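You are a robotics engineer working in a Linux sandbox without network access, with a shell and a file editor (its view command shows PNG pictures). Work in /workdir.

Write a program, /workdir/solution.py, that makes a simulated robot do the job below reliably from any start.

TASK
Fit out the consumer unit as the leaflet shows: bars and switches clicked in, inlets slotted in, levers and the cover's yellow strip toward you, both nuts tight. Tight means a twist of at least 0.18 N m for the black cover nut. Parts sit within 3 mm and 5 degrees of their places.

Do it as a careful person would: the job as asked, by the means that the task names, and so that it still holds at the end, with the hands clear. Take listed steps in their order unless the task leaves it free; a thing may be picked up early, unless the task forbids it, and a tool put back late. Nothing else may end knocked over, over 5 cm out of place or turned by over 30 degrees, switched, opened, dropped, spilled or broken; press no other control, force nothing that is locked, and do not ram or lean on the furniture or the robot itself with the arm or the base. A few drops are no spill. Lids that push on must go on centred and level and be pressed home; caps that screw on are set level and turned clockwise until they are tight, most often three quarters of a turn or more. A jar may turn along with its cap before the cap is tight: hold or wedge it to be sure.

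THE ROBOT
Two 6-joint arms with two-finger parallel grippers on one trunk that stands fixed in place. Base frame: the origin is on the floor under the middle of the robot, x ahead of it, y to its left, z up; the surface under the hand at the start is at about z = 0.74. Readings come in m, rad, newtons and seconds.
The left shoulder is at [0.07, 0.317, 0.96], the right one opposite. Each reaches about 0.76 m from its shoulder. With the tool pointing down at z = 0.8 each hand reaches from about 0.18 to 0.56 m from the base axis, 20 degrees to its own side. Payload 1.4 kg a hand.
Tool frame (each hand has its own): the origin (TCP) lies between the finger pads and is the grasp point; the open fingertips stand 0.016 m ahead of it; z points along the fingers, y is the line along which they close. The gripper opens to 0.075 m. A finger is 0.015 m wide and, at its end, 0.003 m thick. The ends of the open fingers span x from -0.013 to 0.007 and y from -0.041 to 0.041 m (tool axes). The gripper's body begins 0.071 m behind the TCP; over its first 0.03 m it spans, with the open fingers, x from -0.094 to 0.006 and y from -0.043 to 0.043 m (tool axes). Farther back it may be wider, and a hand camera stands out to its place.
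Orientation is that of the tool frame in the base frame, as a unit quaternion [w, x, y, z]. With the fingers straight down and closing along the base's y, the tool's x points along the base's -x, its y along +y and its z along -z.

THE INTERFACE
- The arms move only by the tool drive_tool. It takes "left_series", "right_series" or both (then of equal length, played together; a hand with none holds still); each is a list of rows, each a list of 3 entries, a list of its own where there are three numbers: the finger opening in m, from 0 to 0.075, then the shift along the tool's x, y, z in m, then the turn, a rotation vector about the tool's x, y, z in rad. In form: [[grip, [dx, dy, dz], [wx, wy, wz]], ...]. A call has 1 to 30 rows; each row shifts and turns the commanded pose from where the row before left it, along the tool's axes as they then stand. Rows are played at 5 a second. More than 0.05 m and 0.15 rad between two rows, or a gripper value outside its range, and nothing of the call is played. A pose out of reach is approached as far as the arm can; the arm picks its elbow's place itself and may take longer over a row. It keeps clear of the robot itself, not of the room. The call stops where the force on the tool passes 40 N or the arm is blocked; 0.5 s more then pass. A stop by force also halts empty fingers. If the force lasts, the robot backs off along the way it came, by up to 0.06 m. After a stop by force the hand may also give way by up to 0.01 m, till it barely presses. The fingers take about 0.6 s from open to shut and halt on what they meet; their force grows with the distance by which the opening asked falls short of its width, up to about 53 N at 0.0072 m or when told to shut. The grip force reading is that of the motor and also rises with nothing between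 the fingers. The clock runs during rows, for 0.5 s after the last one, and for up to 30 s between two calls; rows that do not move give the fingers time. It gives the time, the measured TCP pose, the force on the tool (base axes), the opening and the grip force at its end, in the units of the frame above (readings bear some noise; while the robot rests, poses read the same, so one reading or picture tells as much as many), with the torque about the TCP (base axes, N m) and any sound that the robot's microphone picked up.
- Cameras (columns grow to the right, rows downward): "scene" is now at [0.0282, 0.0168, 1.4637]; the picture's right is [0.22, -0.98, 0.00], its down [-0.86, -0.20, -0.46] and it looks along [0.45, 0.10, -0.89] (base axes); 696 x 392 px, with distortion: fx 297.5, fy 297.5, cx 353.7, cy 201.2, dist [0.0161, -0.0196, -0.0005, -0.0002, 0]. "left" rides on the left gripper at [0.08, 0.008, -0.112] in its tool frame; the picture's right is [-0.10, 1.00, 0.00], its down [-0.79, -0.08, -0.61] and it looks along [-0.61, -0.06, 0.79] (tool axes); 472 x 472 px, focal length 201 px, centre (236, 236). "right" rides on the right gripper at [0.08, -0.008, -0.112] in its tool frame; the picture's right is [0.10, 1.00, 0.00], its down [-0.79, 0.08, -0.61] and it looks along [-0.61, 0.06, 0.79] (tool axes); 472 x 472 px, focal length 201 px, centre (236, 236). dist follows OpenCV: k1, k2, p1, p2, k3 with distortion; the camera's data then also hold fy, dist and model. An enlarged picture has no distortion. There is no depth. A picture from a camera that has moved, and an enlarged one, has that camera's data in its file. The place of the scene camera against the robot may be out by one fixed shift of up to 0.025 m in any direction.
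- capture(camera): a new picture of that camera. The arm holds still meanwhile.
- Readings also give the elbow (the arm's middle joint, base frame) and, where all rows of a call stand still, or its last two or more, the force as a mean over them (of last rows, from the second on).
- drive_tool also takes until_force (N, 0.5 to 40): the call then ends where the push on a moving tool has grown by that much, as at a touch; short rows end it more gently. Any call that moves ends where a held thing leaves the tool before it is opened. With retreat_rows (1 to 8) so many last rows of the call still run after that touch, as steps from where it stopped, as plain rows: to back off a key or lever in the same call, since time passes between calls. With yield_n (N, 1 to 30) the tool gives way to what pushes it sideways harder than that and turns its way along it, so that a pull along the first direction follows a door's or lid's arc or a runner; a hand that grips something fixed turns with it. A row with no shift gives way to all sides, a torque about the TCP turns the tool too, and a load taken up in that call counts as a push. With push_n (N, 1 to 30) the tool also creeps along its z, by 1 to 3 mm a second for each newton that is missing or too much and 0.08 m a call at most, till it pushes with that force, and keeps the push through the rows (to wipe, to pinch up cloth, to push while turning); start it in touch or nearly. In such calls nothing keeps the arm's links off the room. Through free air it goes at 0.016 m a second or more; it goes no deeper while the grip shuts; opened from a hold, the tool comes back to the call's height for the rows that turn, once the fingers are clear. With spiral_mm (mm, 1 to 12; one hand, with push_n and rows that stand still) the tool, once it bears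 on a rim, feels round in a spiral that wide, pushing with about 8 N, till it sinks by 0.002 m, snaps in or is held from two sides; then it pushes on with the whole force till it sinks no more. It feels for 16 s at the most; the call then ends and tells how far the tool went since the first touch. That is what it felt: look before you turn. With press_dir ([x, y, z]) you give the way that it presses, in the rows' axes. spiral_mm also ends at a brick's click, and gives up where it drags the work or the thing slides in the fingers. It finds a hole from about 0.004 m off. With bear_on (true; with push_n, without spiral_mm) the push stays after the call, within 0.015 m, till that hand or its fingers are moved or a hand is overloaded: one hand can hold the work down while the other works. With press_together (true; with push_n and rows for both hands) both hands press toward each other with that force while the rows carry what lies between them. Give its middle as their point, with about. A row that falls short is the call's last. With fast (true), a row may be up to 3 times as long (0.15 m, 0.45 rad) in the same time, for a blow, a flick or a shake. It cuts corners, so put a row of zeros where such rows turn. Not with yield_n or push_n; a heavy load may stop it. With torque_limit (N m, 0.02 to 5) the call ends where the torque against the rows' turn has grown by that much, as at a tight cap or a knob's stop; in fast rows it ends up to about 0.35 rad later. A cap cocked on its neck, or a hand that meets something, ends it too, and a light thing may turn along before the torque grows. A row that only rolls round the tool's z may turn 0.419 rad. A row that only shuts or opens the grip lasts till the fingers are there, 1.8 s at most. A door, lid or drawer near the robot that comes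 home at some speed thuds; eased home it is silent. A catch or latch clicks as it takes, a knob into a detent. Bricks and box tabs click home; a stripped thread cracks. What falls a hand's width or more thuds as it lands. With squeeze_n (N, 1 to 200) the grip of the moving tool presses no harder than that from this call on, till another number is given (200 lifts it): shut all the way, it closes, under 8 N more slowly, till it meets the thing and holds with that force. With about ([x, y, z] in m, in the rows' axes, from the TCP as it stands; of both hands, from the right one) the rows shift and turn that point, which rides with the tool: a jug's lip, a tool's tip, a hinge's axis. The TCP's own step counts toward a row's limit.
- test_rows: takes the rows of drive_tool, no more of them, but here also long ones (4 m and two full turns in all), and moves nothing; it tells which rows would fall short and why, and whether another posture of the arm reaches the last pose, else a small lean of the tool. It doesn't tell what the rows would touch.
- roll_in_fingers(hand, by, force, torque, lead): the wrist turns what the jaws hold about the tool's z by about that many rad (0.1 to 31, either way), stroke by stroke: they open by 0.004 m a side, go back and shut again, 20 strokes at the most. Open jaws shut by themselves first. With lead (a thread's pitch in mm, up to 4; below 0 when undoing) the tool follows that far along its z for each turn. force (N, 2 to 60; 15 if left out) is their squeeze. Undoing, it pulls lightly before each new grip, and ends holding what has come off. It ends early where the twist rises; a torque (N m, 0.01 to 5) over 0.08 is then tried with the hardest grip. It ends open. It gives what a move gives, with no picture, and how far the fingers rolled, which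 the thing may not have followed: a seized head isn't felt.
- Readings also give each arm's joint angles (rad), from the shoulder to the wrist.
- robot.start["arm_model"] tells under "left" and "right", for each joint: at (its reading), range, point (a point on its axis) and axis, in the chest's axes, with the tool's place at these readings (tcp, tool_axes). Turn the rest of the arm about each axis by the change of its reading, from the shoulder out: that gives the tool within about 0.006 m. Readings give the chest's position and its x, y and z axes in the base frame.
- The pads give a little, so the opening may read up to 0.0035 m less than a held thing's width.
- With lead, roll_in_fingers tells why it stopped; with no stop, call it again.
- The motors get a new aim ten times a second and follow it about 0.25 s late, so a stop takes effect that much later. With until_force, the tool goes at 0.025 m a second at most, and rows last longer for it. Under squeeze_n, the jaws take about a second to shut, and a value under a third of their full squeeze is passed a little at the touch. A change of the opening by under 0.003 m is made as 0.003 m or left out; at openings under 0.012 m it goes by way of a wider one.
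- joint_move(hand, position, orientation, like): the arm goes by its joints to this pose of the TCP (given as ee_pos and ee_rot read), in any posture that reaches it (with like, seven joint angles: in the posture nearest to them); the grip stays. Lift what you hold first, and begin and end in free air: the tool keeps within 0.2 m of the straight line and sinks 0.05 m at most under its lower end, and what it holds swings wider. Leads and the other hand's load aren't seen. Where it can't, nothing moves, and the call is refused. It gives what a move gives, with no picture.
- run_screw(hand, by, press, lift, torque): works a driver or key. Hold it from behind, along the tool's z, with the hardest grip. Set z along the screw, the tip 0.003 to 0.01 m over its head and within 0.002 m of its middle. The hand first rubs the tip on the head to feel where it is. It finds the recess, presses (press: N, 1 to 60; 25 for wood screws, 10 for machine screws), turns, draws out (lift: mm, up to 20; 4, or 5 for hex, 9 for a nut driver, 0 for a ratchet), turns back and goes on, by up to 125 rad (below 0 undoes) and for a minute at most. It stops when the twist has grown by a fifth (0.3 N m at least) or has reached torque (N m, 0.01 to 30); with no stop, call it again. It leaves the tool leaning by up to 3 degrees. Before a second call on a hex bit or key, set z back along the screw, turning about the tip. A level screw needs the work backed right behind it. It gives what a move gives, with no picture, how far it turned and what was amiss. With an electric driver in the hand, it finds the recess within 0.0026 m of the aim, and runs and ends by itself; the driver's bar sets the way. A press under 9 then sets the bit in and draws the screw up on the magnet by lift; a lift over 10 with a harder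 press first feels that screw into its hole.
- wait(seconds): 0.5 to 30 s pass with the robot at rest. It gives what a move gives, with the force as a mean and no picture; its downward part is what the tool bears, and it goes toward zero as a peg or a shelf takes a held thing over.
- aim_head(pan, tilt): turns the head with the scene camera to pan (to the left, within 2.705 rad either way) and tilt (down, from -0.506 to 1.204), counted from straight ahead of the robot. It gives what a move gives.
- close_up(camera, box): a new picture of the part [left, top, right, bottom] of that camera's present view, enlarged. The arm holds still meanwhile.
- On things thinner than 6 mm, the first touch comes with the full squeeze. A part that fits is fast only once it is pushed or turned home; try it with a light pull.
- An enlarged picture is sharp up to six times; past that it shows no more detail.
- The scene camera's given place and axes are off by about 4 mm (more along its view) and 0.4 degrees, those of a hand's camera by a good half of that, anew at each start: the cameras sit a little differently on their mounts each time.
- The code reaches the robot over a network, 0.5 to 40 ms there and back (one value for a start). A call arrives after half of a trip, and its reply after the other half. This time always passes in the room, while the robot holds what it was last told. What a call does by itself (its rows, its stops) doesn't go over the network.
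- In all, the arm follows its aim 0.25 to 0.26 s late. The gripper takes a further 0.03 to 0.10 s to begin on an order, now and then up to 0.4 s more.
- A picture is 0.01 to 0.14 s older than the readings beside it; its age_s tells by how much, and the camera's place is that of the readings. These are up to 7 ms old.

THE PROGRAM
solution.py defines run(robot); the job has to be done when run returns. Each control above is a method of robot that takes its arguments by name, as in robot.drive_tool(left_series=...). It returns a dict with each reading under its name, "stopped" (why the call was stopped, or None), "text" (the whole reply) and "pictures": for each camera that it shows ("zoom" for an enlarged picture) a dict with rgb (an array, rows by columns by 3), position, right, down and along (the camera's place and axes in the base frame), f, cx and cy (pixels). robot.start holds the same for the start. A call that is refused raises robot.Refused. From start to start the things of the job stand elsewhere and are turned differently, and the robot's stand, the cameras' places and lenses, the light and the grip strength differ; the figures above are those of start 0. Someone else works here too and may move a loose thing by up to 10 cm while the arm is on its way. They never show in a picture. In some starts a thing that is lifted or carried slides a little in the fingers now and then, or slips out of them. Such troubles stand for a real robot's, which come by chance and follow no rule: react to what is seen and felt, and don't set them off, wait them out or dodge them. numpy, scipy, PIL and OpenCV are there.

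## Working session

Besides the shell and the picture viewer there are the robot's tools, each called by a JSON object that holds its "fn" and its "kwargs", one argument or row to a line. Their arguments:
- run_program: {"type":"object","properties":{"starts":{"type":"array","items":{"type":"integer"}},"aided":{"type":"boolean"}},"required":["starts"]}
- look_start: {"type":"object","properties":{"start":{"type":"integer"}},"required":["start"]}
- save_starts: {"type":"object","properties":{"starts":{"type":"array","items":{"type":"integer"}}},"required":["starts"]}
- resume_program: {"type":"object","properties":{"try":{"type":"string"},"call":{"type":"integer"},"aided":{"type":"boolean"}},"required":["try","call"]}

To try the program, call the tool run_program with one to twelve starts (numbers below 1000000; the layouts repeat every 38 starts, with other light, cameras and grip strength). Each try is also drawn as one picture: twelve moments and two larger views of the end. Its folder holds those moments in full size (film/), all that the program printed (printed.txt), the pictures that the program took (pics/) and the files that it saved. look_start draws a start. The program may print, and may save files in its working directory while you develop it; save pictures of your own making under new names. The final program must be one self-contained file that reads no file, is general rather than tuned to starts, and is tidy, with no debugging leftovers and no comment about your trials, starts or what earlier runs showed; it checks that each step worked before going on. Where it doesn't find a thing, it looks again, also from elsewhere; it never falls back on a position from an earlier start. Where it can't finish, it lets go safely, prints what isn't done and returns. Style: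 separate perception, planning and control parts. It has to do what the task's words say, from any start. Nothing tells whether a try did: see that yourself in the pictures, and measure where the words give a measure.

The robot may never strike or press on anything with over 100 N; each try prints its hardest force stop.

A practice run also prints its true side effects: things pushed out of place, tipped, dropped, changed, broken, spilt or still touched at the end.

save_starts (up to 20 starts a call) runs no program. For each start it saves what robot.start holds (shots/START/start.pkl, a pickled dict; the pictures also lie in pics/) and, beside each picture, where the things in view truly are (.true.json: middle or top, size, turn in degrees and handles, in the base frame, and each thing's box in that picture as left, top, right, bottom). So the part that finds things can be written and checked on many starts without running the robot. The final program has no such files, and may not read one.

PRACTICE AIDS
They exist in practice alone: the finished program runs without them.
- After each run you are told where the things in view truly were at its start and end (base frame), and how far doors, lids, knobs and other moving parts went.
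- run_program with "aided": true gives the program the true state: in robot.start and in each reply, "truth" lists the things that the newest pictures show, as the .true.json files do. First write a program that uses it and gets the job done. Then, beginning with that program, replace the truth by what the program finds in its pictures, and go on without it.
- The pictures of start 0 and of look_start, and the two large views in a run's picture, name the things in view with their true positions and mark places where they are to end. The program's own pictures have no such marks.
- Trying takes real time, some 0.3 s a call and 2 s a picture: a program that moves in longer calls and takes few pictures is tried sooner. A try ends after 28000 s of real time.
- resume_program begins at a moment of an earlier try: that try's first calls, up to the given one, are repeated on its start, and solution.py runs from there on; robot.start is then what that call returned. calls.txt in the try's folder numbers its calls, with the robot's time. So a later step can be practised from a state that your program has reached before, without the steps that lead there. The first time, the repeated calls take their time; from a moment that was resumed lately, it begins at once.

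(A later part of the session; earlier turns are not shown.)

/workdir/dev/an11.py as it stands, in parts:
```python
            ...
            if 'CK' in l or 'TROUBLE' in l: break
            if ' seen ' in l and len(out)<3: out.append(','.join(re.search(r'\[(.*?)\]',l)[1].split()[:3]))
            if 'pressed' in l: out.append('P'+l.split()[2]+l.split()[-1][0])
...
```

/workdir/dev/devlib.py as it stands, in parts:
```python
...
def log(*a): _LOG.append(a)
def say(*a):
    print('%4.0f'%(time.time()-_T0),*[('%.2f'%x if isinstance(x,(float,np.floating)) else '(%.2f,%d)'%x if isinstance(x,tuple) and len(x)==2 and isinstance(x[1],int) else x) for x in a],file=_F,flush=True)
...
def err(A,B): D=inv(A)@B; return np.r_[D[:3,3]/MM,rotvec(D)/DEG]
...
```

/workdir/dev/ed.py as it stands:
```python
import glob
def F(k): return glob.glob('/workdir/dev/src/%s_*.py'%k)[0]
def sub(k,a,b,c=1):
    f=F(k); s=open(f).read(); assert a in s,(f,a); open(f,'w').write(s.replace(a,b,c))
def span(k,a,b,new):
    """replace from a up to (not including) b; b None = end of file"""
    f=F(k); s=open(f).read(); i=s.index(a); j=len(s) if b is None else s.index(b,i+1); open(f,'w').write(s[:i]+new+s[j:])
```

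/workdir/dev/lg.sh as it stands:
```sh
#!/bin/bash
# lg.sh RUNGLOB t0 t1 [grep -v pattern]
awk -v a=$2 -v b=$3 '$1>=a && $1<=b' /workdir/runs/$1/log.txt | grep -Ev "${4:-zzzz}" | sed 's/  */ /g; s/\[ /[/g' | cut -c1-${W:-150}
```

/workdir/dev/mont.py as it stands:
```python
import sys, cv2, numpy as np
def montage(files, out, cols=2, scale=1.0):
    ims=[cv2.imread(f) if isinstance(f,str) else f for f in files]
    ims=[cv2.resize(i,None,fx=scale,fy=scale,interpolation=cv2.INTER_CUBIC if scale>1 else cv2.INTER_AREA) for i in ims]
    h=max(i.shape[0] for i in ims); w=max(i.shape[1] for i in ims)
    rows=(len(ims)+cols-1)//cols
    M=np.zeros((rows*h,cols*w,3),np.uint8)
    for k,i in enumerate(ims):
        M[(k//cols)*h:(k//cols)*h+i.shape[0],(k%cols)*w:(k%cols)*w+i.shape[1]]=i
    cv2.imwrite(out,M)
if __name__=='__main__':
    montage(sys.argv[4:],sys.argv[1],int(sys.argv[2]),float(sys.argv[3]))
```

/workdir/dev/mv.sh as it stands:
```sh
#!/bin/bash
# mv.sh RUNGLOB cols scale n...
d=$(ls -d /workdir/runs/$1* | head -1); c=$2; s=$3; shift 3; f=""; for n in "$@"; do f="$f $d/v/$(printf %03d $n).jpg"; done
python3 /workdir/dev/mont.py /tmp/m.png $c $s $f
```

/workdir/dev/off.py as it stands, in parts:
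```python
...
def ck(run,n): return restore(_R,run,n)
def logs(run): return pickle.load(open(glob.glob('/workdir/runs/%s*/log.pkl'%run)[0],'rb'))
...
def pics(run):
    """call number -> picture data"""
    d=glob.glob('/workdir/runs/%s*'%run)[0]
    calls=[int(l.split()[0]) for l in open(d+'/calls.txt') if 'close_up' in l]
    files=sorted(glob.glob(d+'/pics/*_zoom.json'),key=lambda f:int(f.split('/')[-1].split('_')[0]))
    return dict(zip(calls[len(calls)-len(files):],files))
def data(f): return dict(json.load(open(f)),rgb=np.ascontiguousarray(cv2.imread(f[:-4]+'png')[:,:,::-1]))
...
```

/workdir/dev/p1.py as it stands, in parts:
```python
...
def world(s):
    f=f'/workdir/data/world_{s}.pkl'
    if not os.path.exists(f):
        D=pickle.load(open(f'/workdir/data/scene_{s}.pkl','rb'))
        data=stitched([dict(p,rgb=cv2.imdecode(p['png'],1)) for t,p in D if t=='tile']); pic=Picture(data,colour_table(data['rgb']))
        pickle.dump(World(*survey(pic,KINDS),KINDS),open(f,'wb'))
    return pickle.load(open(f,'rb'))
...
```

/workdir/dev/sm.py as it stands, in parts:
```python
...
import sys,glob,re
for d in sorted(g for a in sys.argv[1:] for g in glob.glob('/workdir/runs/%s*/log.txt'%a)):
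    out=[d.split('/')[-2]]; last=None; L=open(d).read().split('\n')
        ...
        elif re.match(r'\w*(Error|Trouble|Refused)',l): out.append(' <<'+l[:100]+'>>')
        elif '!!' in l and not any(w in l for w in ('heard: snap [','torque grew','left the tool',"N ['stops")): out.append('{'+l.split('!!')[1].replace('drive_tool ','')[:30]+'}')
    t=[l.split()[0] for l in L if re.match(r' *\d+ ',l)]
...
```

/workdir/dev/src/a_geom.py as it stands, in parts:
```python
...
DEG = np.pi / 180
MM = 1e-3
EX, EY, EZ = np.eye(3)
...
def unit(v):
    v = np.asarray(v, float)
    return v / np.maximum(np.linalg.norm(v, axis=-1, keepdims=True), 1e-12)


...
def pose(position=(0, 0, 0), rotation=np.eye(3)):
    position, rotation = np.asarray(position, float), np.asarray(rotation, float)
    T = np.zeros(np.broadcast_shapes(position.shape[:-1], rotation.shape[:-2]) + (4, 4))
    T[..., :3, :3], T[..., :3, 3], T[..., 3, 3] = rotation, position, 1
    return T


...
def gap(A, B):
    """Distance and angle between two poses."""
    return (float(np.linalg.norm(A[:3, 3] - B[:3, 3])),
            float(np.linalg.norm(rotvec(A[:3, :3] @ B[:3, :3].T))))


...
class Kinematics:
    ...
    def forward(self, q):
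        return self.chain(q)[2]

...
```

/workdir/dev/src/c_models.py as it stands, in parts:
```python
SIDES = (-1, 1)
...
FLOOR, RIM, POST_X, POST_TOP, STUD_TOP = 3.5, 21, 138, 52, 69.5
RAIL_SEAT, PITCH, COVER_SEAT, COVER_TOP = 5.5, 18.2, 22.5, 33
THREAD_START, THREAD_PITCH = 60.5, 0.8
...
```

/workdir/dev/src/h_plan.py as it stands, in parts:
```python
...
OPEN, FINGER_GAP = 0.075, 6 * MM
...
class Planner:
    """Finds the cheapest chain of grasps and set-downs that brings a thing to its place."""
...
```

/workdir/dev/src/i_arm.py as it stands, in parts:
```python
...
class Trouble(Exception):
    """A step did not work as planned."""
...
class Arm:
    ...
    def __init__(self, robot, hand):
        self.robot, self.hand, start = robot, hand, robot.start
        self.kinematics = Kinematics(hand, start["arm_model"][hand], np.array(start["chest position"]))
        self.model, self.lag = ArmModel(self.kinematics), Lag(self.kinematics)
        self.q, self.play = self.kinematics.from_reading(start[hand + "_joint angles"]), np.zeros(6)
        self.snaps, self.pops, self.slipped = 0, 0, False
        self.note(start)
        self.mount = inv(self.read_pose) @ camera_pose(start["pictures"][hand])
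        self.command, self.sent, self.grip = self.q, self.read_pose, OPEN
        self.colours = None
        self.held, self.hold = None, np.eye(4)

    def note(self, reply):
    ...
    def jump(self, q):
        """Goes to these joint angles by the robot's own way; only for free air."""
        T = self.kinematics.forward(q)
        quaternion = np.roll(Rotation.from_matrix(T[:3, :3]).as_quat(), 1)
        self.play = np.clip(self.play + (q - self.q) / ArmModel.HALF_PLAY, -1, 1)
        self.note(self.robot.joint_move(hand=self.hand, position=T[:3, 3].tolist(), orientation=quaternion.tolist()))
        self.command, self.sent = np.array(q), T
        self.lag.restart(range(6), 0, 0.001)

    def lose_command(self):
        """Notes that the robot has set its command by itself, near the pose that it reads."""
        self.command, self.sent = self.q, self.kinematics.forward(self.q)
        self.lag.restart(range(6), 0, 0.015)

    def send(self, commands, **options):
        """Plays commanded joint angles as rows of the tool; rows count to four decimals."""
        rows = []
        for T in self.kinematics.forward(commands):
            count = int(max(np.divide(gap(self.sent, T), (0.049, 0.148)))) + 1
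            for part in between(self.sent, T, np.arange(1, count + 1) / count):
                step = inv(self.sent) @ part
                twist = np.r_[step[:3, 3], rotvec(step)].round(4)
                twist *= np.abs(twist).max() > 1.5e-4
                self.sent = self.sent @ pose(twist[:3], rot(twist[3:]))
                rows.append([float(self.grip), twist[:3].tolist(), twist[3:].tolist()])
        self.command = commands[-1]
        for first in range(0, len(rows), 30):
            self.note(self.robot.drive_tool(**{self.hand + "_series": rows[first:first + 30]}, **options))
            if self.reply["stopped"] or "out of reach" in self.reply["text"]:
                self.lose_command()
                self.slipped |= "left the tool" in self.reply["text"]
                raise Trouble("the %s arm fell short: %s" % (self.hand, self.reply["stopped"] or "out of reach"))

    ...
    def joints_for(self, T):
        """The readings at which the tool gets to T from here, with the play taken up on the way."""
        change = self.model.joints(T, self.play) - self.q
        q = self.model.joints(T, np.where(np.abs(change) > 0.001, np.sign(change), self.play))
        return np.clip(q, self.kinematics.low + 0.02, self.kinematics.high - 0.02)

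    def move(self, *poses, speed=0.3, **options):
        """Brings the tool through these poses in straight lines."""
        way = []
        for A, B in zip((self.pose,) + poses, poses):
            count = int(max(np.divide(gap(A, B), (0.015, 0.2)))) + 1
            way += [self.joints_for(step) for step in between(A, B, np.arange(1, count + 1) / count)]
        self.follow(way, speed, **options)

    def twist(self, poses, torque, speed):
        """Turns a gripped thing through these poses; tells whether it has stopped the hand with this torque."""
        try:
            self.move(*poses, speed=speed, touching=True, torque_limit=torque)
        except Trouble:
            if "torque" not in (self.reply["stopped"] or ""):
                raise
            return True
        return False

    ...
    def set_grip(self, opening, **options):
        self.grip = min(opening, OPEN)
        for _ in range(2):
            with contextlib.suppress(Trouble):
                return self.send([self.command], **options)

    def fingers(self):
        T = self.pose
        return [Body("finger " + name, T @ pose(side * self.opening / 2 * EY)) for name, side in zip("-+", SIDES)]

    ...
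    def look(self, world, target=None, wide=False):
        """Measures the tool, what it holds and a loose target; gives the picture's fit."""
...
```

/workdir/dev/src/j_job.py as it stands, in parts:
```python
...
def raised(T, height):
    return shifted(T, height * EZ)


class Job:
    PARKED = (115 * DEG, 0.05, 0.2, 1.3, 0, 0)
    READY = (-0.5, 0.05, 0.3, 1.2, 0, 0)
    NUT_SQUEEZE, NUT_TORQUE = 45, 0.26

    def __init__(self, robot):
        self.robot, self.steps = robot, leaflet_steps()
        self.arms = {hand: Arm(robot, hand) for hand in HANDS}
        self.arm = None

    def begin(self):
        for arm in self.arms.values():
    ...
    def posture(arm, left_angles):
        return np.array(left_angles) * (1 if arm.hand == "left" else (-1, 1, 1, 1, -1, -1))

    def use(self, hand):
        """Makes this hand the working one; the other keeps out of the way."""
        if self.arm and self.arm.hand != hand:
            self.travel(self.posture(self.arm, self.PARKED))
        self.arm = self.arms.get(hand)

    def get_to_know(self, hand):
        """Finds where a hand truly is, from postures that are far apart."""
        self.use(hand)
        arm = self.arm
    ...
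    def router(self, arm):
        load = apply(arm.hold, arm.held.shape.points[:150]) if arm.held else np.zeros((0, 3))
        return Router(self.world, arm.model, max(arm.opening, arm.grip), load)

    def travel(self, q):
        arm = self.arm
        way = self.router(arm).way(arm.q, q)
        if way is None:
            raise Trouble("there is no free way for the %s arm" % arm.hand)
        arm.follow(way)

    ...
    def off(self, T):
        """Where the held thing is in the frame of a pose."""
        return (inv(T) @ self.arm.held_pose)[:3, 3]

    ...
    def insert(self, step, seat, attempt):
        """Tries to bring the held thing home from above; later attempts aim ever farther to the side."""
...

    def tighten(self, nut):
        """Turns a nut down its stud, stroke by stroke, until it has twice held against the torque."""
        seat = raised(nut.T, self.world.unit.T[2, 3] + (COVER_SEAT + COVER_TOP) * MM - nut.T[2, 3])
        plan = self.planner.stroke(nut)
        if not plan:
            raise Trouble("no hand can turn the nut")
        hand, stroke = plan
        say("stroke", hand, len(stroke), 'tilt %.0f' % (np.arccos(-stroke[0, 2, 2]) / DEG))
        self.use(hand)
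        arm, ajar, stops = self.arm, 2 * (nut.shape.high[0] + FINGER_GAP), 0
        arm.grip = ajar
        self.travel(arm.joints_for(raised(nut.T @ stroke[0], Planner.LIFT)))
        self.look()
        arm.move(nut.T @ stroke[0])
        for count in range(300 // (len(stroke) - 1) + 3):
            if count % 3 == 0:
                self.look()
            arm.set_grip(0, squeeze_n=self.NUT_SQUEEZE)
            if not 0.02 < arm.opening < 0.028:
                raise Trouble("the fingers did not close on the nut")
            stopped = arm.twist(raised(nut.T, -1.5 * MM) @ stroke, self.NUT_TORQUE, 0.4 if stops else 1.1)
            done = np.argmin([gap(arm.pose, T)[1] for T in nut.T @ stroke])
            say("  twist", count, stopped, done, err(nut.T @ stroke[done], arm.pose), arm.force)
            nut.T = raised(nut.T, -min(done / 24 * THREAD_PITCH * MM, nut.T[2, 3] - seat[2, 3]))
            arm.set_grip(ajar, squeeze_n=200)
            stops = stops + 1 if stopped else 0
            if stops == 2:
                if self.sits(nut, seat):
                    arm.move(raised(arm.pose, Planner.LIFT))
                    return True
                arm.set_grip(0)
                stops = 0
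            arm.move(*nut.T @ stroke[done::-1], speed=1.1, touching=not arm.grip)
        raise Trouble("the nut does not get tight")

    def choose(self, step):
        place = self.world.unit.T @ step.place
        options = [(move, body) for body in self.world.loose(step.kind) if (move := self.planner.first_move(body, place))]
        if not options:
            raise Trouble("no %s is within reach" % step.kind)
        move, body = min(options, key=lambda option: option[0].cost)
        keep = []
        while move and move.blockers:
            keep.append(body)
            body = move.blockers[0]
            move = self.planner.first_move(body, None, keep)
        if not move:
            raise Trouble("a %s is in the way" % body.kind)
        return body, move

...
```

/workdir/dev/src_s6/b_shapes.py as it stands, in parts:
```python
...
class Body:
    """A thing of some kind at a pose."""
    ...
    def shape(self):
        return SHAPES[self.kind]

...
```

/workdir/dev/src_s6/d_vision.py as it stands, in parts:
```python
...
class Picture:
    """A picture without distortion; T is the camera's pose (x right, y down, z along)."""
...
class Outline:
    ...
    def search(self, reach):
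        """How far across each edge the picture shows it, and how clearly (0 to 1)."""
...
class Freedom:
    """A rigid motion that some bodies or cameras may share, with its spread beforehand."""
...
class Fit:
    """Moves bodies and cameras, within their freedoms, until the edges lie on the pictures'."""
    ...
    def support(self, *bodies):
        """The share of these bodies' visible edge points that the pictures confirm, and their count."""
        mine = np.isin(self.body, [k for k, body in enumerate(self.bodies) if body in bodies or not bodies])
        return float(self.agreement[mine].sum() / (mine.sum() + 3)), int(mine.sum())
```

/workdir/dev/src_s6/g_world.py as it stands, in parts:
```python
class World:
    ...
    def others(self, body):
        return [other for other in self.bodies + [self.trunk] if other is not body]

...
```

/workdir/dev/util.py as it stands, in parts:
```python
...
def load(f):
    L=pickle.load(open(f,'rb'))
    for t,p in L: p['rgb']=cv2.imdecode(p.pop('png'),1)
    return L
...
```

```bash
cd /workdir/dev && cat > /tmp/a.py <<'EOF'
exec(open('/workdir/dev/off.py').read())
np.set_printoptions(precision=3)
for run,n in (('033_start15',128),('033_start23',647),('033_start23',711),('033_start45',532)):
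    job=ck(run,n)[0]; q=job.arm.q; L=[l for l in logs(run) if l[0]=='follow']
    i=next(i for i,l in enumerate(L) if np.abs(l[4]-q).max()<1e-9)
    print(run,n,job.arm.kinematics.low,job.arm.kinematics.high)
    for l in L[i-3:i+4]: print('  ',l[1][0],'q',l[4],'cmd-q',l[5]-l[4],l[7],l[8],l[9])
EOF
python3 /tmp/a.py
```

```text
033_start15 128 [-3.019 -1.536 -1.536 -1.536 -1.536 -2.059] [2.583 2.059 1.484 1.536 1.536 2.059]
   l q [-0.646  1.063 -0.527  0.759 -0.321  0.857] cmd-q [-0.005  0.016 -0.019  0.013  0.007  0.002] 7 False neutral bar
   l q [-0.646  1.080 -0.531  0.744 -0.325  0.853] cmd-q [-0.002  0.019  0.013 -0.025  0.007 -0.002] 5 True neutral bar
   l q [-0.644  1.068 -0.503  0.716 -0.328  0.848] cmd-q [-0.010 -0.021 -0.003 -0.005  0.022  0.013] 4 True neutral bar
   l q [-0.642  1.025 -0.711  0.970 -0.334  0.850] cmd-q [ 0.004 -0.016  0.105 -0.070  0.001  0.002] 11 False None
   l q [-0.073  0.909 -0.388  0.592  0.408 -0.726] cmd-q [ 0.011  0.005  0.081 -0.080  0.011  0.002] 26 False None
   l q [-0.073  0.990 -0.264  0.382  0.413 -0.719] cmd-q [ 0.013  0.021  0.062 -0.078  0.009  0.012] 9 False None
   l q [-0.073  0.993 -0.265  0.368  0.413 -0.719] cmd-q [ 0.016  0.019  0.045 -0.068  0.009  0.010] 3 False None
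033_start23 647 [-2.583 -1.536 -1.536 -1.536 -1.536 -2.059] [3.019 2.059 1.484 1.536 1.536 2.059]
   r q [ 0.232  1.037 -0.620  1.168  0.161  1.855] cmd-q [ 0.005  0.016 -0.019  0.007 -0.000  0.006] 7 False breaker
   r q [ 0.227  1.049 -0.599  1.133  0.161  1.855] cmd-q [-0.006  0.018  0.004 -0.018  0.010 -0.001] 7 True breaker
   r q [ 0.229  1.056 -0.604  1.134  0.173  1.852] cmd-q [ 0.006 -0.031 -0.017 -0.004  0.015  0.001] 3 True breaker
   r q [ 0.239  1.114 -1.037  1.508  0.168  1.861] cmd-q [-0.016 -0.086  0.273 -0.165  0.003 -0.012] 11 False None
   r q [-2.019  0.047  0.202  1.302  0.005 -0.002] cmd-q [ 0.007 -0.010  0.008 -0.014 -0.015 -0.004] 31 False None
   l q [-0.155  0.784 -0.306  0.579  0.246 -0.401] cmd-q [-0.002  0.023 -0.005  0.001  0.001 -0.007] 29 False None
   l q [-0.157  0.871 -0.208  0.394  0.241 -0.401] cmd-q [-0.001  0.022 -0.003  0.004 -0.012 -0.006] 9 False None
033_start23 711 [-2.583 -1.536 -1.536 -1.536 -1.536 -2.059] [3.019 2.059 1.484 1.536 1.536 2.059]
   r q [ 0.218  1.038 -0.641  1.211  0.080  1.831] cmd-q [ 0.000  0.008  0.000 -0.007 -0.000 -0.005] 5 False breaker
   r q [ 0.220  1.045 -0.618  1.176  0.082  1.838] cmd-q [ 0.002  0.013  0.023 -0.031  0.016  0.002] 6 True breaker
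   r q [ 0.220  1.045 -0.615  1.171  0.087  1.838] cmd-q [ 0.006 -0.031 -0.004 -0.021  0.015 -0.013] 3 True breaker
   r q [ 0.229  1.100 -1.035  1.541  0.086  1.845] cmd-q [-0.011 -0.075  0.244 -0.154 -0.000 -0.007] 11 False None
   r q [-2.023  0.066  0.213  1.295  0.023 -0.014] cmd-q [ 0.011 -0.029 -0.003 -0.006 -0.033  0.008] 30 False None
   l q [-0.265  0.817 -0.356  0.559  0.089 -0.119] cmd-q [-0.000  0.022 -0.004 -0.007  0.002 -0.003] 31 False None
   l q [-0.264  0.901 -0.260  0.380  0.084 -0.110] cmd-q [ 0.001  0.019  0.004 -0.011 -0.013  0.004] 9 False None
033_start45 532 [-3.019 -1.536 -1.536 -1.536 -1.536 -2.059] [2.583 2.059 1.484 1.536 1.536 2.059]
   l q [-0.468  1.052 -0.711  0.934 -0.363  0.813] cmd-q [ 0.006  0.015 -0.019 -0.000 -0.000  0.011] 7 False breaker
   l q [-0.468  1.072 -0.698  0.908 -0.370  0.817] cmd-q [ 0.001  0.005  0.018 -0.040 -0.011  0.007] 6 True breaker
   l q [-0.469  1.061 -0.679  0.894 -0.372  0.815] cmd-q [ 0.005 -0.038  0.021 -0.040 -0.013 -0.006] 3 True breaker
   l q [-0.471  1.190 -1.220  1.321 -0.368  0.815] cmd-q [ 0.005 -0.130  0.331 -0.194 -0.005  0.005] 11 False None
   l q [ 1.993  0.051  0.194  1.295  0.005 -0.009] cmd-q [ 0.017 -0.014  0.016 -0.007  0.003  0.003] 35 False None
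   l q [-0.150  0.552  0.042  0.841 -0.506  1.199] cmd-q [-0.003 -0.000  0.011 -0.012 -0.008  0.004] 33 False None
   l q [-0.154  0.651  0.134  0.651 -0.505  1.197] cmd-q [-0.006 -0.004  0.023 -0.027  0.015 -0.014] 9 False None
```

```bash
cd /workdir/dev && for r in 033_start17 033_start16 031_start27; do echo $r; grep -E " twist | stroke |stopped in" ../runs/$r/log.txt | sed 's/  */ /g; s/\[ /[/g; s/(.* hand).*//; s/drive_tool //' | grep -B1 -A1 -E "True|stroke|stopped" | grep -v '^--' | cut -c1-110; done; ./mv.sh 033_start20 4 0.45 241 242 244 245
```

```text
033_start17
1190 stroke left 15 tilt 10
1213 twist 0 False 14 [0.9 -0.8 1.3 0.0 -0.2 -0.7] [-7.0 5.4 -0.9]
1224 !! 690 stopped in row 3 
1224 twist 1 True 0 [-2.1 -0.3 -1.1 1.5 0.1 7.2] [1.8 0.0 0.4]
1229 !! 694 stopped in row 4 
1229 twist 2 True 0 [-1.3 -1.3 -0.5 0.5 0.1 1.5] [0.5 0.4 -1.7]
1248 twist 3 False 14 [0.2 0.3 0.0 -0.2 -0.1 -1.1] [-3.7 3.4 -0.2]
1260 !! 707 stopped in row 4 
1260 twist 4 True 1 [-3.2 -0.0 1.0 -0.3 -0.1 -2.2] [1.0 -0.8 0.3]
1290 twist 5 False 14 [0.0 -0.1 0.9 0.0 -0.1 -0.5] [-3.5 3.5 1.0]
1429 twist 11 False 14 [0.9 -0.5 0.3 -0.1 -0.1 -0.8] [-1.6 0.5 -0.3]
1441 !! 757 stopped in row 3 
1441 twist 12 True 0 [-1.1 -0.6 0.9 0.4 -0.0 1.1] [-1.1 0.7 -2.8]
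1447 !! 761 stopped in row 3 
1447 twist 13 True 0 [-0.6 -0.6 -0.0 0.1 -0.1 0.6] [0.6 -0.2 0.3]
033_start16
1162 stroke left 15 tilt 5
1182 twist 0 False 14 [-0.2 -0.1 1.5 0.0 -0.1 -0.6] [2.9 0.5 -1.1]
1266 twist 4 False 14 [-0.8 -0.4 -0.3 -0.0 -0.2 -0.4] [1.6 -0.6 0.2]
1286 !! 742 stopped in row 23 
1286 twist 5 True 10 [-0.2 -0.1 1.0 0.4 -0.3 6.0] [-3.4 1.6 0.0]
1298 !! 747 stopped in row 6 
1298 twist 6 True 1 [0.1 0.3 2.0 -0.7 -0.0 -7.2] [0.6 0.2 2.6]
1498 stroke right 15 tilt 10
1526 twist 0 False 14 [-4.1 -2.3 9.2 -1.0 -2.3 -0.9] [-1.7 -2.0 0.7]
1709 twist 9 False 14 [-3.0 -3.2 7.7 -0.8 -2.5 -0.8] [-2.4 -2.4 -0.3]
1724 !! 964 stopped in row 11 
1724 twist 10 True 4 [-6.3 0.5 6.3 2.0 -1.4 -2.0] [0.0 -0.6 2.4]
1757 !! 970 stopped in row 10 
1757 twist 11 True 13 [-2.1 -0.4 0.0 -0.1 -0.2 -2.4] [-2.1 1.2 -1.5]
031_start27
1190 stroke left 15 tilt 0
1208 twist 0 False 14 [-0.1 0.3 2.1 0.1 0.1 -0.3] [3.1 -1.1 -2.3]
1412 twist 9 False 14 [-0.0 -0.0 0.7 0.2 0.1 -1.3] [2.9 0.2 0.2]
1427 !! 812 stopped in row 12 
1427 twist 10 True 5 [-0.1 -0.9 0.1 0.2 0.1 -5.6] [1.3 0.6 0.3]
1448 !! 817 stopped in row 3 
1448 twist 11 True 6 [-1.7 -0.2 1.4 0.2 -0.1 -6.2] [-1.1 -0.3 -0.3]
1489 stroke right 15 tilt 10
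1515 twist 0 False 14 [0.5 -1.0 9.0 -0.9 -1.1 -0.6] [-3.0 -1.2 -0.1]
1688 twist 9 False 14 [-2.1 -1.3 5.1 -1.2 -0.9 -0.3] [0.2 0.1 1.1]
1702 !! 914 stopped in row 15 
1702 twist 10 True 6 [-1.5 0.3 0.9 1.8 -1.2 2.3] [0.4 0.3 1.0]
1710 !! 918 stopped in row 3 
1710 twist 11 True 0 [-0.6 -0.5 1.6 0.2 0.2 -0.1] [-1.9 -0.7 -0.8]
```

View /tmp/m.png

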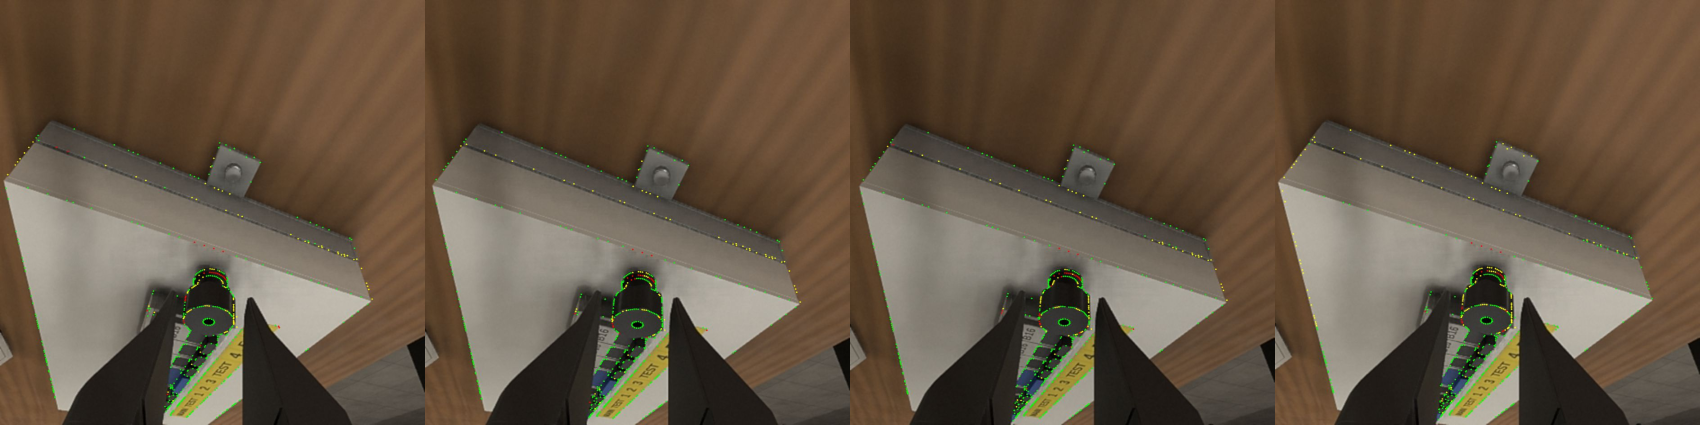

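```bash
cd /workdir/dev && cat > an12.py <<'EOF'
exec(open('/workdir/dev/off.py').read())
import re
for run in sys.argv[1:]:
    d=glob.glob('/workdir/runs/%s*'%run)[0]; L=open(d+'/log.txt').read().split('\n')
    cks=[int(m[1]) for l in L if (m:=re.search(r'CK (\d+)',l))]; job=ck(run,cks[-1])[0]; W=job.world
    P=pics(run); hand=[n for n in P if json.load(open(P[n]))['position'][2]<1.3]
    looks=[l for l in logs(run) if l[0]=='look']
    K={h:a.kinematics for h,a in job.arms.items()}
    cam=np.array([(K[l[1]].forward(l[2])@job.arms[l[1]].mount)[:3,3] for l in looks])
    out=[]
    for n in hand[-75:]:
        D=data(P[n]); k=np.linalg.norm(cam-D['position'],axis=1).argmin(); l=looks[k]; arm=job.arms[l[1]]
        for s in SIDES:
            seat=W.unit.T@pose(np.array((s*POST_X,0,COVER_SEAT+COVER_TOP))*MM)
            if np.linalg.norm(l[5][:3,3]-raised(seat,.03)[:3,3])<0.012:
                pic=Picture(D,arm.colours,l[5]@arm.mount); fixed=[b for b in W.bodies if b.fixed and b.kind not in('nut','leaflet')]
                nut=Body('nut',raised(seat,2.5*MM)); fing=[Body("finger "+a,l[5]@pose(b*.018*EY)) for a,b in zip('-+',SIDES)]
                f=Fit([pic],fixed+[nut],[Freedom([pic]+fing,l[5][:3,3],2*MM,.5*DEG),Freedom([nut],nut.middle,(.01*MM,.01*MM,3*MM))],fing,(12,6,3))
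                out.append('%s%d:%.1f(%.2f)'%('LR'[s>0],n,(nut.T-seat)[2,3]/MM,f.support(nut)[0]))
    print(run,*out)
EOF
python3 an12.py 033_start16 033_start17 033_start20 031_start27
cat > /tmp/a.py <<'EOF'
exec(open('/workdir/dev/off.py').read())
np.set_printoptions(precision=3)
for run,n in (('033_start16',750),('033_start17',764)):
    job=ck(run,n)[0]; q=job.arm.q; L=[l for l in logs(run) if l[0]=='follow']
    i=next(i for i,l in enumerate(L) if np.abs(l[4]-q).max()<1e-9)
    print(run,n)
    for l in [l for l in L[:i] if l[1]=='right'][-4:]+L[i+2:i+6]: print('  ',l[1][0],'q',l[4],'q-aim',l[4]-l[3],'cmd-q',l[5]-l[4],l[8],l[9])
EOF
python3 /tmp/a.py;  ./lg.sh 033_start16 1300 1346 CK;  ./lg.sh 033_start17 1455 1490 CK
```

```text
033_start16 L701:6.6(0.72) L709:4.0(0.63) L728:2.7(0.64) L745:2.5(0.67) L749:2.4(0.68) R834:2.1(0.10) R841:1.2(0.10) R847:1.4(0.12) R853:-0.9(0.10) R858:2.4(0.11) R864:1.2(0.15) R871:0.9(0.13) R876:-0.2(0.13) R882:0.2(0.09) R888:7.1(0.65) R899:4.3(0.51) R918:3.5(0.48) R937:2.1(0.53) R956:0.2(0.61) R972:0.8(0.70)
033_start17 L674:6.7(0.66) L682:4.4(0.67) L696:3.6(0.64) L699:3.9(0.64) L717:3.0(0.65) L736:1.7(0.65) L755:0.4(0.67) L763:0.3(0.67)
033_start20 L832:7.5(0.63) L840:4.8(0.74) L853:3.9(0.70) L866:3.0(0.71) L879:2.1(0.70) L892:1.2(0.71) L905:0.3(0.74) L913:-0.1(0.74) R952:6.3(0.69) R960:4.3(0.68) R973:3.7(0.75) R977:3.7(0.70) R988:2.8(0.70) R996:2.7(0.66)
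031_start27 L739:8.1(0.72) L747:5.0(0.59) L766:3.6(0.63) L785:2.4(0.66) L804:1.2(0.72) L819:0.4(0.55) R849:4.1(0.64) R868:2.8(0.64) R887:1.3(0.63) R906:-0.2(0.67) R920:-0.2(0.75)
033_start16 750
   r q [ 0.632  0.918 -0.424  0.627  0.520 -0.813] q-aim [ 0.002 -0.001  0.001  0.001  0.001 -0.002] cmd-q [ 0.001  0.006 -0.003 -0.026  0.002  0.007] True cover
   r q [ 0.632  0.934 -0.410  0.593  0.520 -0.812] q-aim [-0.001 -0.001 -0.004  0.003  0.000 -0.003] cmd-q [ 0.006  0.006  0.002 -0.028  0.007  0.009] True cover
   r q [ 0.630  0.867 -0.527  0.775  0.524 -0.812] q-aim [-0.001 -0.008  0.022 -0.011  0.004  0.001] cmd-q [ 0.002  0.027 -0.035  0.023  0.001 -0.001] False None
   r q [-2.007  0.056  0.202  1.292  0.002 -0.007] q-aim [ 0.000  0.006  0.002 -0.008  0.002 -0.007] cmd-q [-0.005 -0.019  0.004  0.018 -0.009  0.013] False None
   r q [ 1.216  0.942 -0.405  0.817 -0.305 -1.974] q-aim [ 0.024 -0.013  0.059 -0.037 -0.008  0.001] cmd-q [-0.019  0.032 -0.053  0.028 -0.001 -0.006] False None
   r q [ 1.213  1.045 -0.342  0.656 -0.303 -1.962] q-aim [ 0.023 -0.006  0.048 -0.030 -0.011  0.005] cmd-q [-0.027  0.025 -0.041  0.021  0.016  0.001] False None
   r q [ 1.225  0.925 -0.341  0.780 -0.307 -1.963] q-aim [ 0.019 -0.012  0.054 -0.034 -0.004  0.002] cmd-q [-0.024 -0.010 -0.068  0.045  0.007 -0.010] False None
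   r q [-1.997  0.066  0.192  1.283  0.009 -0.014] q-aim [ 0.010  0.016 -0.008 -0.017  0.009 -0.014] cmd-q [-0.015 -0.031  0.013  0.029 -0.003  0.021] False None
033_start17 764
   r q [ 0.661  0.784 -0.211  0.969  0.035 -0.726] q-aim [ 0.001  0.005 -0.005  0.003 -0.001 -0.001] cmd-q [-0.002 -0.000  0.006 -0.005 -0.009 -0.002] True cover
   r q [ 0.661  0.796 -0.197  0.941  0.035 -0.726] q-aim [ 0.000  0.000 -0.008  0.009  0.001 -0.001] cmd-q [-0.001  0.005  0.008 -0.011 -0.012  0.002] True cover
   r q [ 0.656  0.728 -0.320  1.131  0.033 -0.726] q-aim [ 0.003  0.001  0.004 -0.004  0.000 -0.001] cmd-q [-0.005 -0.019 -0.015  0.014 -0.003 -0.006] False None
   r q [-2.012  0.051  0.197  1.300 -0.000 -0.010] q-aim [-0.005  0.001 -0.003  0.000 -0.000 -0.010] cmd-q [ 0.003 -0.013  0.010  0.010 -0.005  0.013] False None
   r q [ 0.976  0.319  0.550  0.733 -0.042 -0.974] q-aim [ 0.019 -0.002  0.029 -0.016 -0.004  0.011] cmd-q [-0.017  0.016 -0.022  0.009 -0.001 -0.012] False None
   r q [ 0.977  0.476  0.625  0.496 -0.056 -0.977] q-aim [ 0.023  0.001  0.028 -0.021 -0.021  0.007] cmd-q [-0.023  0.012 -0.022  0.013  0.024 -0.008] False None
   r q [ 0.976  0.473  0.625  0.499 -0.049 -0.979] q-aim [ 0.022  0.001  0.022 -0.015 -0.014  0.002] cmd-q [-0.024 -0.016 -0.031  0.025  0.018 -0.009] False None
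   r q [ 0.983  0.305  0.586  0.714 -0.050 -0.983] q-aim [ 0.015 -0.003  0.032 -0.021 -0.001 -0.000] cmd-q [-0.017 -0.010 -0.042  0.031  0.003 -0.006] False None
1300 look #202 l (0.68,462) corr [-0.2 -1.3 0.1] 0.1
1300 sits 0.70 0.32
1303 nut (part 19) call 750 nut [333.2 153.8 753.2] right 1.44 final tilt 20 24.00 skew 0 lean 0
1315 look #203 r (0.75,723) corr [0.7 -0.5 2.0] 0.2
1319 look #204 r (0.74,448) R corr [-1.8 1.0 -0.9] 1.1
1319 at [-15.0 1.5 4.6 -0.3 1.1 -1.3]
1319 TROUBLE the fingers did not get round the nut
1332 found [] #205
1334 nut (part 19) call 773 nut [332.9 152.8 753.2] right 1.55 final tilt 35 24.00 skew 0 lean 0
1342 look #206 r (0.75,1047) corr [-0.9 0.6 1.8] 0.3
1346 look #207 r (0.68,544) corr [0.4 -1.6 -1.0] 0.1
1346 at [-14.4 4.2 2.0 -0.0 0.6 -1.2]
1346 TROUBLE the fingers did not get round the nut
1463 look #197 r (0.93,546) corr [0.3 -0.9 -0.4] 0.1
1467 look #198 r (0.67,318) corr [0.1 0.8 0.6] 0.2
1467 at [1.4 4.8 3.2 0.4 1.2 -0.8]
1469 TROUBLE the fingers did not get round the nut
1482 review nut 0.29 128
1483 found [] #199
1488 look #200 r (0.90,667) corr [-0.1 -0.1 0.4] 0.1
1488 found [('nut', array([268.2, -125.2, 752.4]), array([0.0, 1.0, 0.3]), (0.72, np.float64(0.77)))] #201
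1489 TROUBLE no nut is within reach
```

```bash
cd /workdir/dev && cat > /tmp/e3.py <<'EOF'
import sys; sys.path.insert(0,'/workdir/dev')
from ed import *
sub('i','''            if self.reply["stopped"] or "out of reach" in self.reply["text"]:''','''            if self.reply["stopped"] or "out of reach" in self.reply["text"] and len(commands) > 1:''')
sub('i','''        self.note(self.robot.joint_move(hand=self.hand, position=T[:3, 3].tolist(), orientation=quaternion.tolist()))
        self.command, self.sent = np.array(q), T
''','''        self.note(self.robot.joint_move(hand=self.hand, position=T[:3, 3].tolist(), orientation=quaternion.tolist()))
        self.command, self.sent, self.adrift = np.array(q), T, False
''')
sub('i','''        self.command, self.sent = self.q, self.kinematics.forward(self.q)
''','''        self.command, self.sent, self.adrift = self.q, self.kinematics.forward(self.q), True
''')
sub('i','''        self.colours = None
        self.held''','''        self.colours, self.adrift = None, True
        self.held''')
sub('j','''            self.travel(self.posture(self.arm, self.PARKED))
''','''            self.travel(self.posture(self.arm, self.PARKED))
            self.arm.adrift = True  # a stop of the other arm changes this one's command, too
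''')
sub('j','''        arm = self.arm
        way = self.router(arm)''','''        arm = self.arm
        if arm.adrift:
            with contextlib.suppress(self.robot.Refused):
                arm.jump(arm.q)
        way = self.router(arm)''')
sub('j','NUT_SQUEEZE, NUT_TORQUE = 45, 0.26','NUT_SQUEEZE, NUT_TORQUE = 36, 0.3  # with this squeeze the fingers slip before the thread can strip')
span('j','    def tighten(self, nut):','    def choose(','''    def tighten(self, nut):
        """Turns a nut down to the cover, and on until it has stopped the hand again and again or the fingers slip."""
        plan = self.planner.stroke(nut)
        if not plan:
            raise Trouble("no hand can turn the nut")
        hand, stroke = plan
        say("stroke", hand, len(stroke), 'tilt %.0f' % (np.arccos(-stroke[0, 2, 2]) / DEG))
        self.use(hand)
        self.arm.grip = 2 * (nut.shape.high[0] + FINGER_GAP)
        self.travel(self.arm.joints_for(raised(nut.T @ stroke[0], Planner.LIFT)))
        self.look()
        self.arm.move(nut.T @ stroke[0])
        turns, stops, last_turn = 0, 0, np.inf
        while turns < 14 and stops < 8:
            height = self.nut_height(nut)
            last_turn = min(last_turn, turns + (height + 0.7 * MM) / (THREAD_PITCH * MM)) if height < 1.5 * MM else np.inf
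            if height < 1.2 * MM and (stops >= 4 or turns > last_turn):
                self.arm.move(raised(self.arm.pose, Planner.LIFT))
                return True
            turned_by, stopped = self.turn_once(nut, stroke)
            turns, stops = turns + turned_by, (stops + 1) * stopped
        raise Trouble("the nut does not get tight")

    def nut_height(self, nut):
        """Measures how far a nut on its stud is above the cover."""
        picture = self.look().picture
        Fit([picture], [nut], [Freedom([nut], nut.middle, (0, 0, 3 * MM))], self.world.others(nut) + self.arm.fingers(), (12, 6, 3))
        return nut.T[2, 3] - self.world.unit.T[2, 3] - (COVER_SEAT + COVER_TOP) * MM

    def turn_once(self, nut, stroke):
        """Grips, turns, lets go and goes back; gives the turns made, and whether the torque stopped them."""
        arm, ajar = self.arm, self.arm.grip
        arm.set_grip(0, squeeze_n=self.NUT_SQUEEZE)
        try:
            if not 0.02 < arm.opening < 0.028:
                raise Trouble("the fingers did not close on the nut")
            stopped = arm.twist(raised(nut.T, -1.5 * MM) @ stroke, self.NUT_TORQUE)
            done = np.argmin([gap(arm.pose, T)[1] for T in nut.T @ stroke])
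            say("  twist", stopped, done, 'h', (nut.T[2, 3] - self.world.unit.T[2, 3]) / MM - COVER_SEAT - COVER_TOP, err(nut.T @ stroke[done], arm.pose), arm.force, arm.reply[arm.hand + "_ft_torque"][2], arm.opening / MM)
        finally:
            arm.set_grip(ajar, squeeze_n=200)
        arm.move(*nut.T @ stroke[done::-1], speed=1.1)
        return done / 24, stopped

''')
sub('i','def twist(self, poses, torque, speed):','def twist(self, poses, torque):')
sub('i','speed=speed, touching=True, torque_limit','speed=1.1, touching=True, torque_limit')
EOF
python3 /tmp/e3.py
./lg.sh 033_start19 395 500 'CK|look'; ./lg.sh 033_start19 405 440 'CK|hover|seen' | head -8; ./lg.sh 033_start19 650 730 'CK|look'
```

```text
 395 at [0.3 1.6 0.8 -0.4 0.1 0.0]
 401 hold [0.2 0.2 -0.2 0.2 -0.8 -0.5] 13.20 w 0.21
 419 hover [-0.8 2.1 -2.5 0.3 0.1 -0.0]
 421 hover [-0.1 0.2 -0.3 0.1 0.0 0.0]
 427 seen [-1.2 -3.4 23.7 -0.8 -1.4 -0.3] bend 0.38
 433 hover [-0.0 1.6 -1.0 0.3 -0.1 -0.0]
 436 hover [-1.4 1.2 -1.6 0.1 0.4 -0.1]
 437 hover [-0.8 1.8 -1.6 0.3 0.1 -0.1]
 445 seen [1.1 -2.1 22.3 -0.5 -1.2 0.2] bend 0.37
 451 hover [-0.2 0.5 -1.7 0.2 0.1 -0.1]
 458 seen [1.6 -5.4 23.5 -1.1 -1.8 0.4] bend 0.33
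 464 hover [1.2 1.5 0.2 0.3 -0.1 0.1]
 465 hover [0.4 -1.3 2.7 -0.2 0.2 0.1]
 467 hover [0.7 -1.0 2.0 0.1 -0.0 -0.2]
 473 seen [1.4 -2.1 22.0 -0.5 -0.9 0.2] bend 0.34
 478 hover [-0.2 -0.2 -1.3 0.3 0.1 0.0]
 484 seen [0.8 -2.1 22.2 -0.4 -1.2 0.2] bend 0.35
 490 hover [-0.2 1.0 -2.2 0.2 0.1 -0.2]
 496 seen [1.0 -5.2 23.5 -1.0 -1.7 0.1] bend 0.32
 498 TROUBLE the inlet does not go into its place
 412 look #56 r (0.75,1269) corr [-1.0 -1.4 -0.0] 0.1 held (0.83,100)
 415 look #57 r (0.81,973) corr [-0.6 0.2 -0.1] 0.0 held (0.82,101)
 427 look #58 r (0.80,885) corr [-1.1 -0.5 0.4] 0.1 held (0.81,96)
 430 look #59 r (0.79,937) corr [-0.0 -0.5 -0.2] 0.0 held (0.84,102)
 655 found [] #90
 662 refit 0.54 0.51 False [-0.7 0.6 -0.1 2.3 0.0 -1.6]
 666 down [0.2 0.4 0.4 0.3 -0.2 0.1] w 0.21
 669 rests (0.87,106)
 669 inlet (part 4) call 341 inlet [337.9 -151.8 758.0] right 2.51 final tilt 35 14.80 skew 0 lean 0
 677 at [-0.1 2.7 1.7 -0.5 0.0 0.1]
 681 hold [0.2 0.2 -0.4 0.3 -0.6 -0.5] 13.20 w 0.20
 698 hover [-0.3 0.6 -0.3 0.2 -0.1 -0.1]
 703 seen [0.8 -2.7 23.0 -0.6 -1.6 0.1] bend 0.36
 709 hover [0.9 -1.1 1.4 -0.1 -0.1 0.1]
 714 seen [0.0 -3.1 23.1 -0.3 -1.1 0.2] bend 0.33
 720 hover [0.8 -2.4 1.2 -0.3 -0.1 -0.1]
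 721 hover [-1.1 2.2 -3.9 0.6 -0.2 -0.3]
 723 hover [0.4 -1.2 1.8 -0.1 -0.2 -0.1]
 728 seen [1.9 -5.7 23.7 -1.1 -1.6 0.0] bend 0.33
```

```bash
cd /workdir/dev && cat > an13.py <<'EOF'
# per-mount table: an13.py KINDWORD RUNS
import sys,glob,re
R=[]
for f in sorted(g for a in sys.argv[2:] for g in glob.glob('/workdir/runs/%s*/log.txt'%a)):
    cur=None
    for l in open(f):
        m=re.match(r' *\d+ (.*) \(part (\d+)\) call (\d+) .* (left|right) .*tilt (\S+) (\S+) skew \S+ lean (\S+)',l)
        if m:
            cur=None
            if 'final' in l and re.search(sys.argv[1],m[1]): cur=dict(h='%s p%s %s t%s w%s l%s'%(f.split('/')[-2].replace('start',''),m[2],m[4][0],m[5],m[6][:2],m[7]),s=[]); R.append(cur)
        elif cur and '  seen ' in l:
            v=[float(x) for x in re.search(r'\[(.*?)\]',l)[1].split()]; cur['s'].append('%.0f,%.0f,%.0f'%tuple(v[:3])); cur.setdefault('b',float(l.split()[-1]))
R=sorted((r for r in R if r['s']),key=lambda r:r['b'])
print('first try:',*['%.2f'%r['b']+'x'*(' w44' in r['h'] and sys.argv[1]=='inlet') for r in R if len(r['s'])==1])
for r in R:
    if len(r['s'])>1: print('%.2f'%r['b'],r['h'],*r['s'])
EOF
python3 an13.py inlet 031 033; python3 an13.py 'switch|breaker' 033;  python3 an13.py 'bar|cover|nut' 033
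```

```text
first try: 0.28 0.32x 0.39 0.52 0.61 0.64x 0.67x 0.67x 0.69x 0.70x 0.72 0.73 0.75 0.76 0.79 0.79x 0.83 0.83x 0.84 0.89x 0.91x 0.92x 0.95x 0.96 0.99 1.00 1.03 1.05 1.05 1.11 1.13 1.68
0.30 033_19 p7 r t5 w14 l0 -2,-6,23 -1,-4,23 -2,-3,23 -0,-5,23 -2,-4,23 -3,-3,23
0.36 033_19 p4 r t35 w14 l0 1,-3,23 0,-3,23 2,-6,24 0,-0,16
0.38 033_19 p4 r t35 w14 l0 -1,-3,24 1,-2,22 2,-5,24 1,-2,22 1,-2,22 1,-5,24
0.46 033_19 p7 r t30 w14 l0 4,6,24 3,0,15 4,4,24 1,6,25 2,4,24 2,6,24
0.47 031_50 p4 r t45 w14 l0 4,-6,24 3,-2,22 2,-8,20
0.59 033_45 p7 r t40 w44 l0 0,2,17 -1,2,18 -0,2,17 -0,2,17
0.61 033_19 p4 r t45 w14 l0 -4,4,32 -3,4,28 -3,4,27 -4,4,32 -3,4,28 -2,1,22
0.66 033_23 p7 r t35 w44 l0 0,-2,18 0,-2,14 1,-2,14 0,-2,15
0.69 031_13 p4 r t25 w14 l0 5,-4,35 7,-8,23 1,-3,22 2,-0,16
0.76 033_45 p5 l t55 w14 l0 -2,-0,13 1,5,25 1,3,24 -2,7,25 0,0,19 -0,7,16
0.77 033_45 p5 l t55 w14 l0 3,1,16 2,-1,20 1,3,24 1,0,16
0.79 033_19 p7 r t50 w14 l0 -1,0,29 -2,1,30 -1,0,29 -0,4,24 -1,1,28 1,4,25
0.80 033_16 p4 l t10 w14 l0 2,-3,24 -0,0,16
0.82 031_50 p4 r t45 w14 l0 10,-21,49 4,-5,32 3,-8,32 2,-5,33 2,-6,33
0.84 033_45 p4 l t40 w44 l0 -0,6,22 -0,6,23 -0,3,17 0,2,14
0.86 031_50 p4 r t45 w14 l0 1,-0,17 -1,-0,14 -1,0,15 -1,-0,14 -1,-0,14
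0.91 033_17 p5 r t15 w14 l0 1,1,21 2,1,21 -2,-4,23 1,0,14
first try: 0.45 0.50 0.51 0.57 0.57 0.57 0.60 0.60 0.62 0.63 0.64 0.64 0.66 0.67 0.70 0.71 0.71 0.72 0.73 0.73 0.74 0.74 0.75 0.76 0.76 0.76 0.78 0.79 0.82 0.83 0.83 0.83 0.88 0.90 0.97 1.01 1.04 1.07 1.10 1.20 1.28 1.50 1.95 1.96
0.36 033_45 p13 r t55 w44 l2 -0,4,6 0,1,4
0.40 033_18 p10 r t20 w44 l10 -1,2,15 -1,3,15 -2,2,15 -1,4,15 -1,2,15 -1,4,15
0.45 033_18 p10 l t40 w44 l10 52,24,53 49,24,54 54,22,51 57,19,46 2,3,15 1,2,15
0.49 033_18 p10 r t40 w44 l10 1,5,15 1,2,15 2,4,15 2,3,15 2,3,15 1,4,15
0.52 033_45 p15 r t5 w44 l5 0,3,5 -0,0,-1
0.55 033_45 p15 r t25 w44 l5 -3,10,69 -3,11,69 -3,13,69 -2,14,69 -3,15,69 -3,16,69
0.56 033_45 p15 r t5 w44 l5 2,9,72 -1,11,72 -3,13,73 -4,15,73 -4,17,73 -4,18,73
0.89 033_23 p12 r t50 w44 l0 1,-0,9 1,-2,9 1,0,9 1,-0,9 1,-1,9 1,2,9
first try: 0.64 0.71 0.75 0.80 0.80 0.80 0.87 0.89 0.91 0.91 0.94 0.94 0.96 0.97 0.97 0.99 1.03 1.07 1.07 1.12 1.12 1.18 1.27 1.33 1.35 1.47 1.47 1.49 1.53
0.88 033_16 p17 r t35 w52 l0 -3,3,19 -1,1,17 1,-0,10
1.34 033_16 p19 l t45 w24 l0 -0,1,8 1,-3,10 2,-4,10 -0,1,8 -0,1,9 2,-4,10 2,-3,10 1,0,9 1,0,9 0,2,2
```

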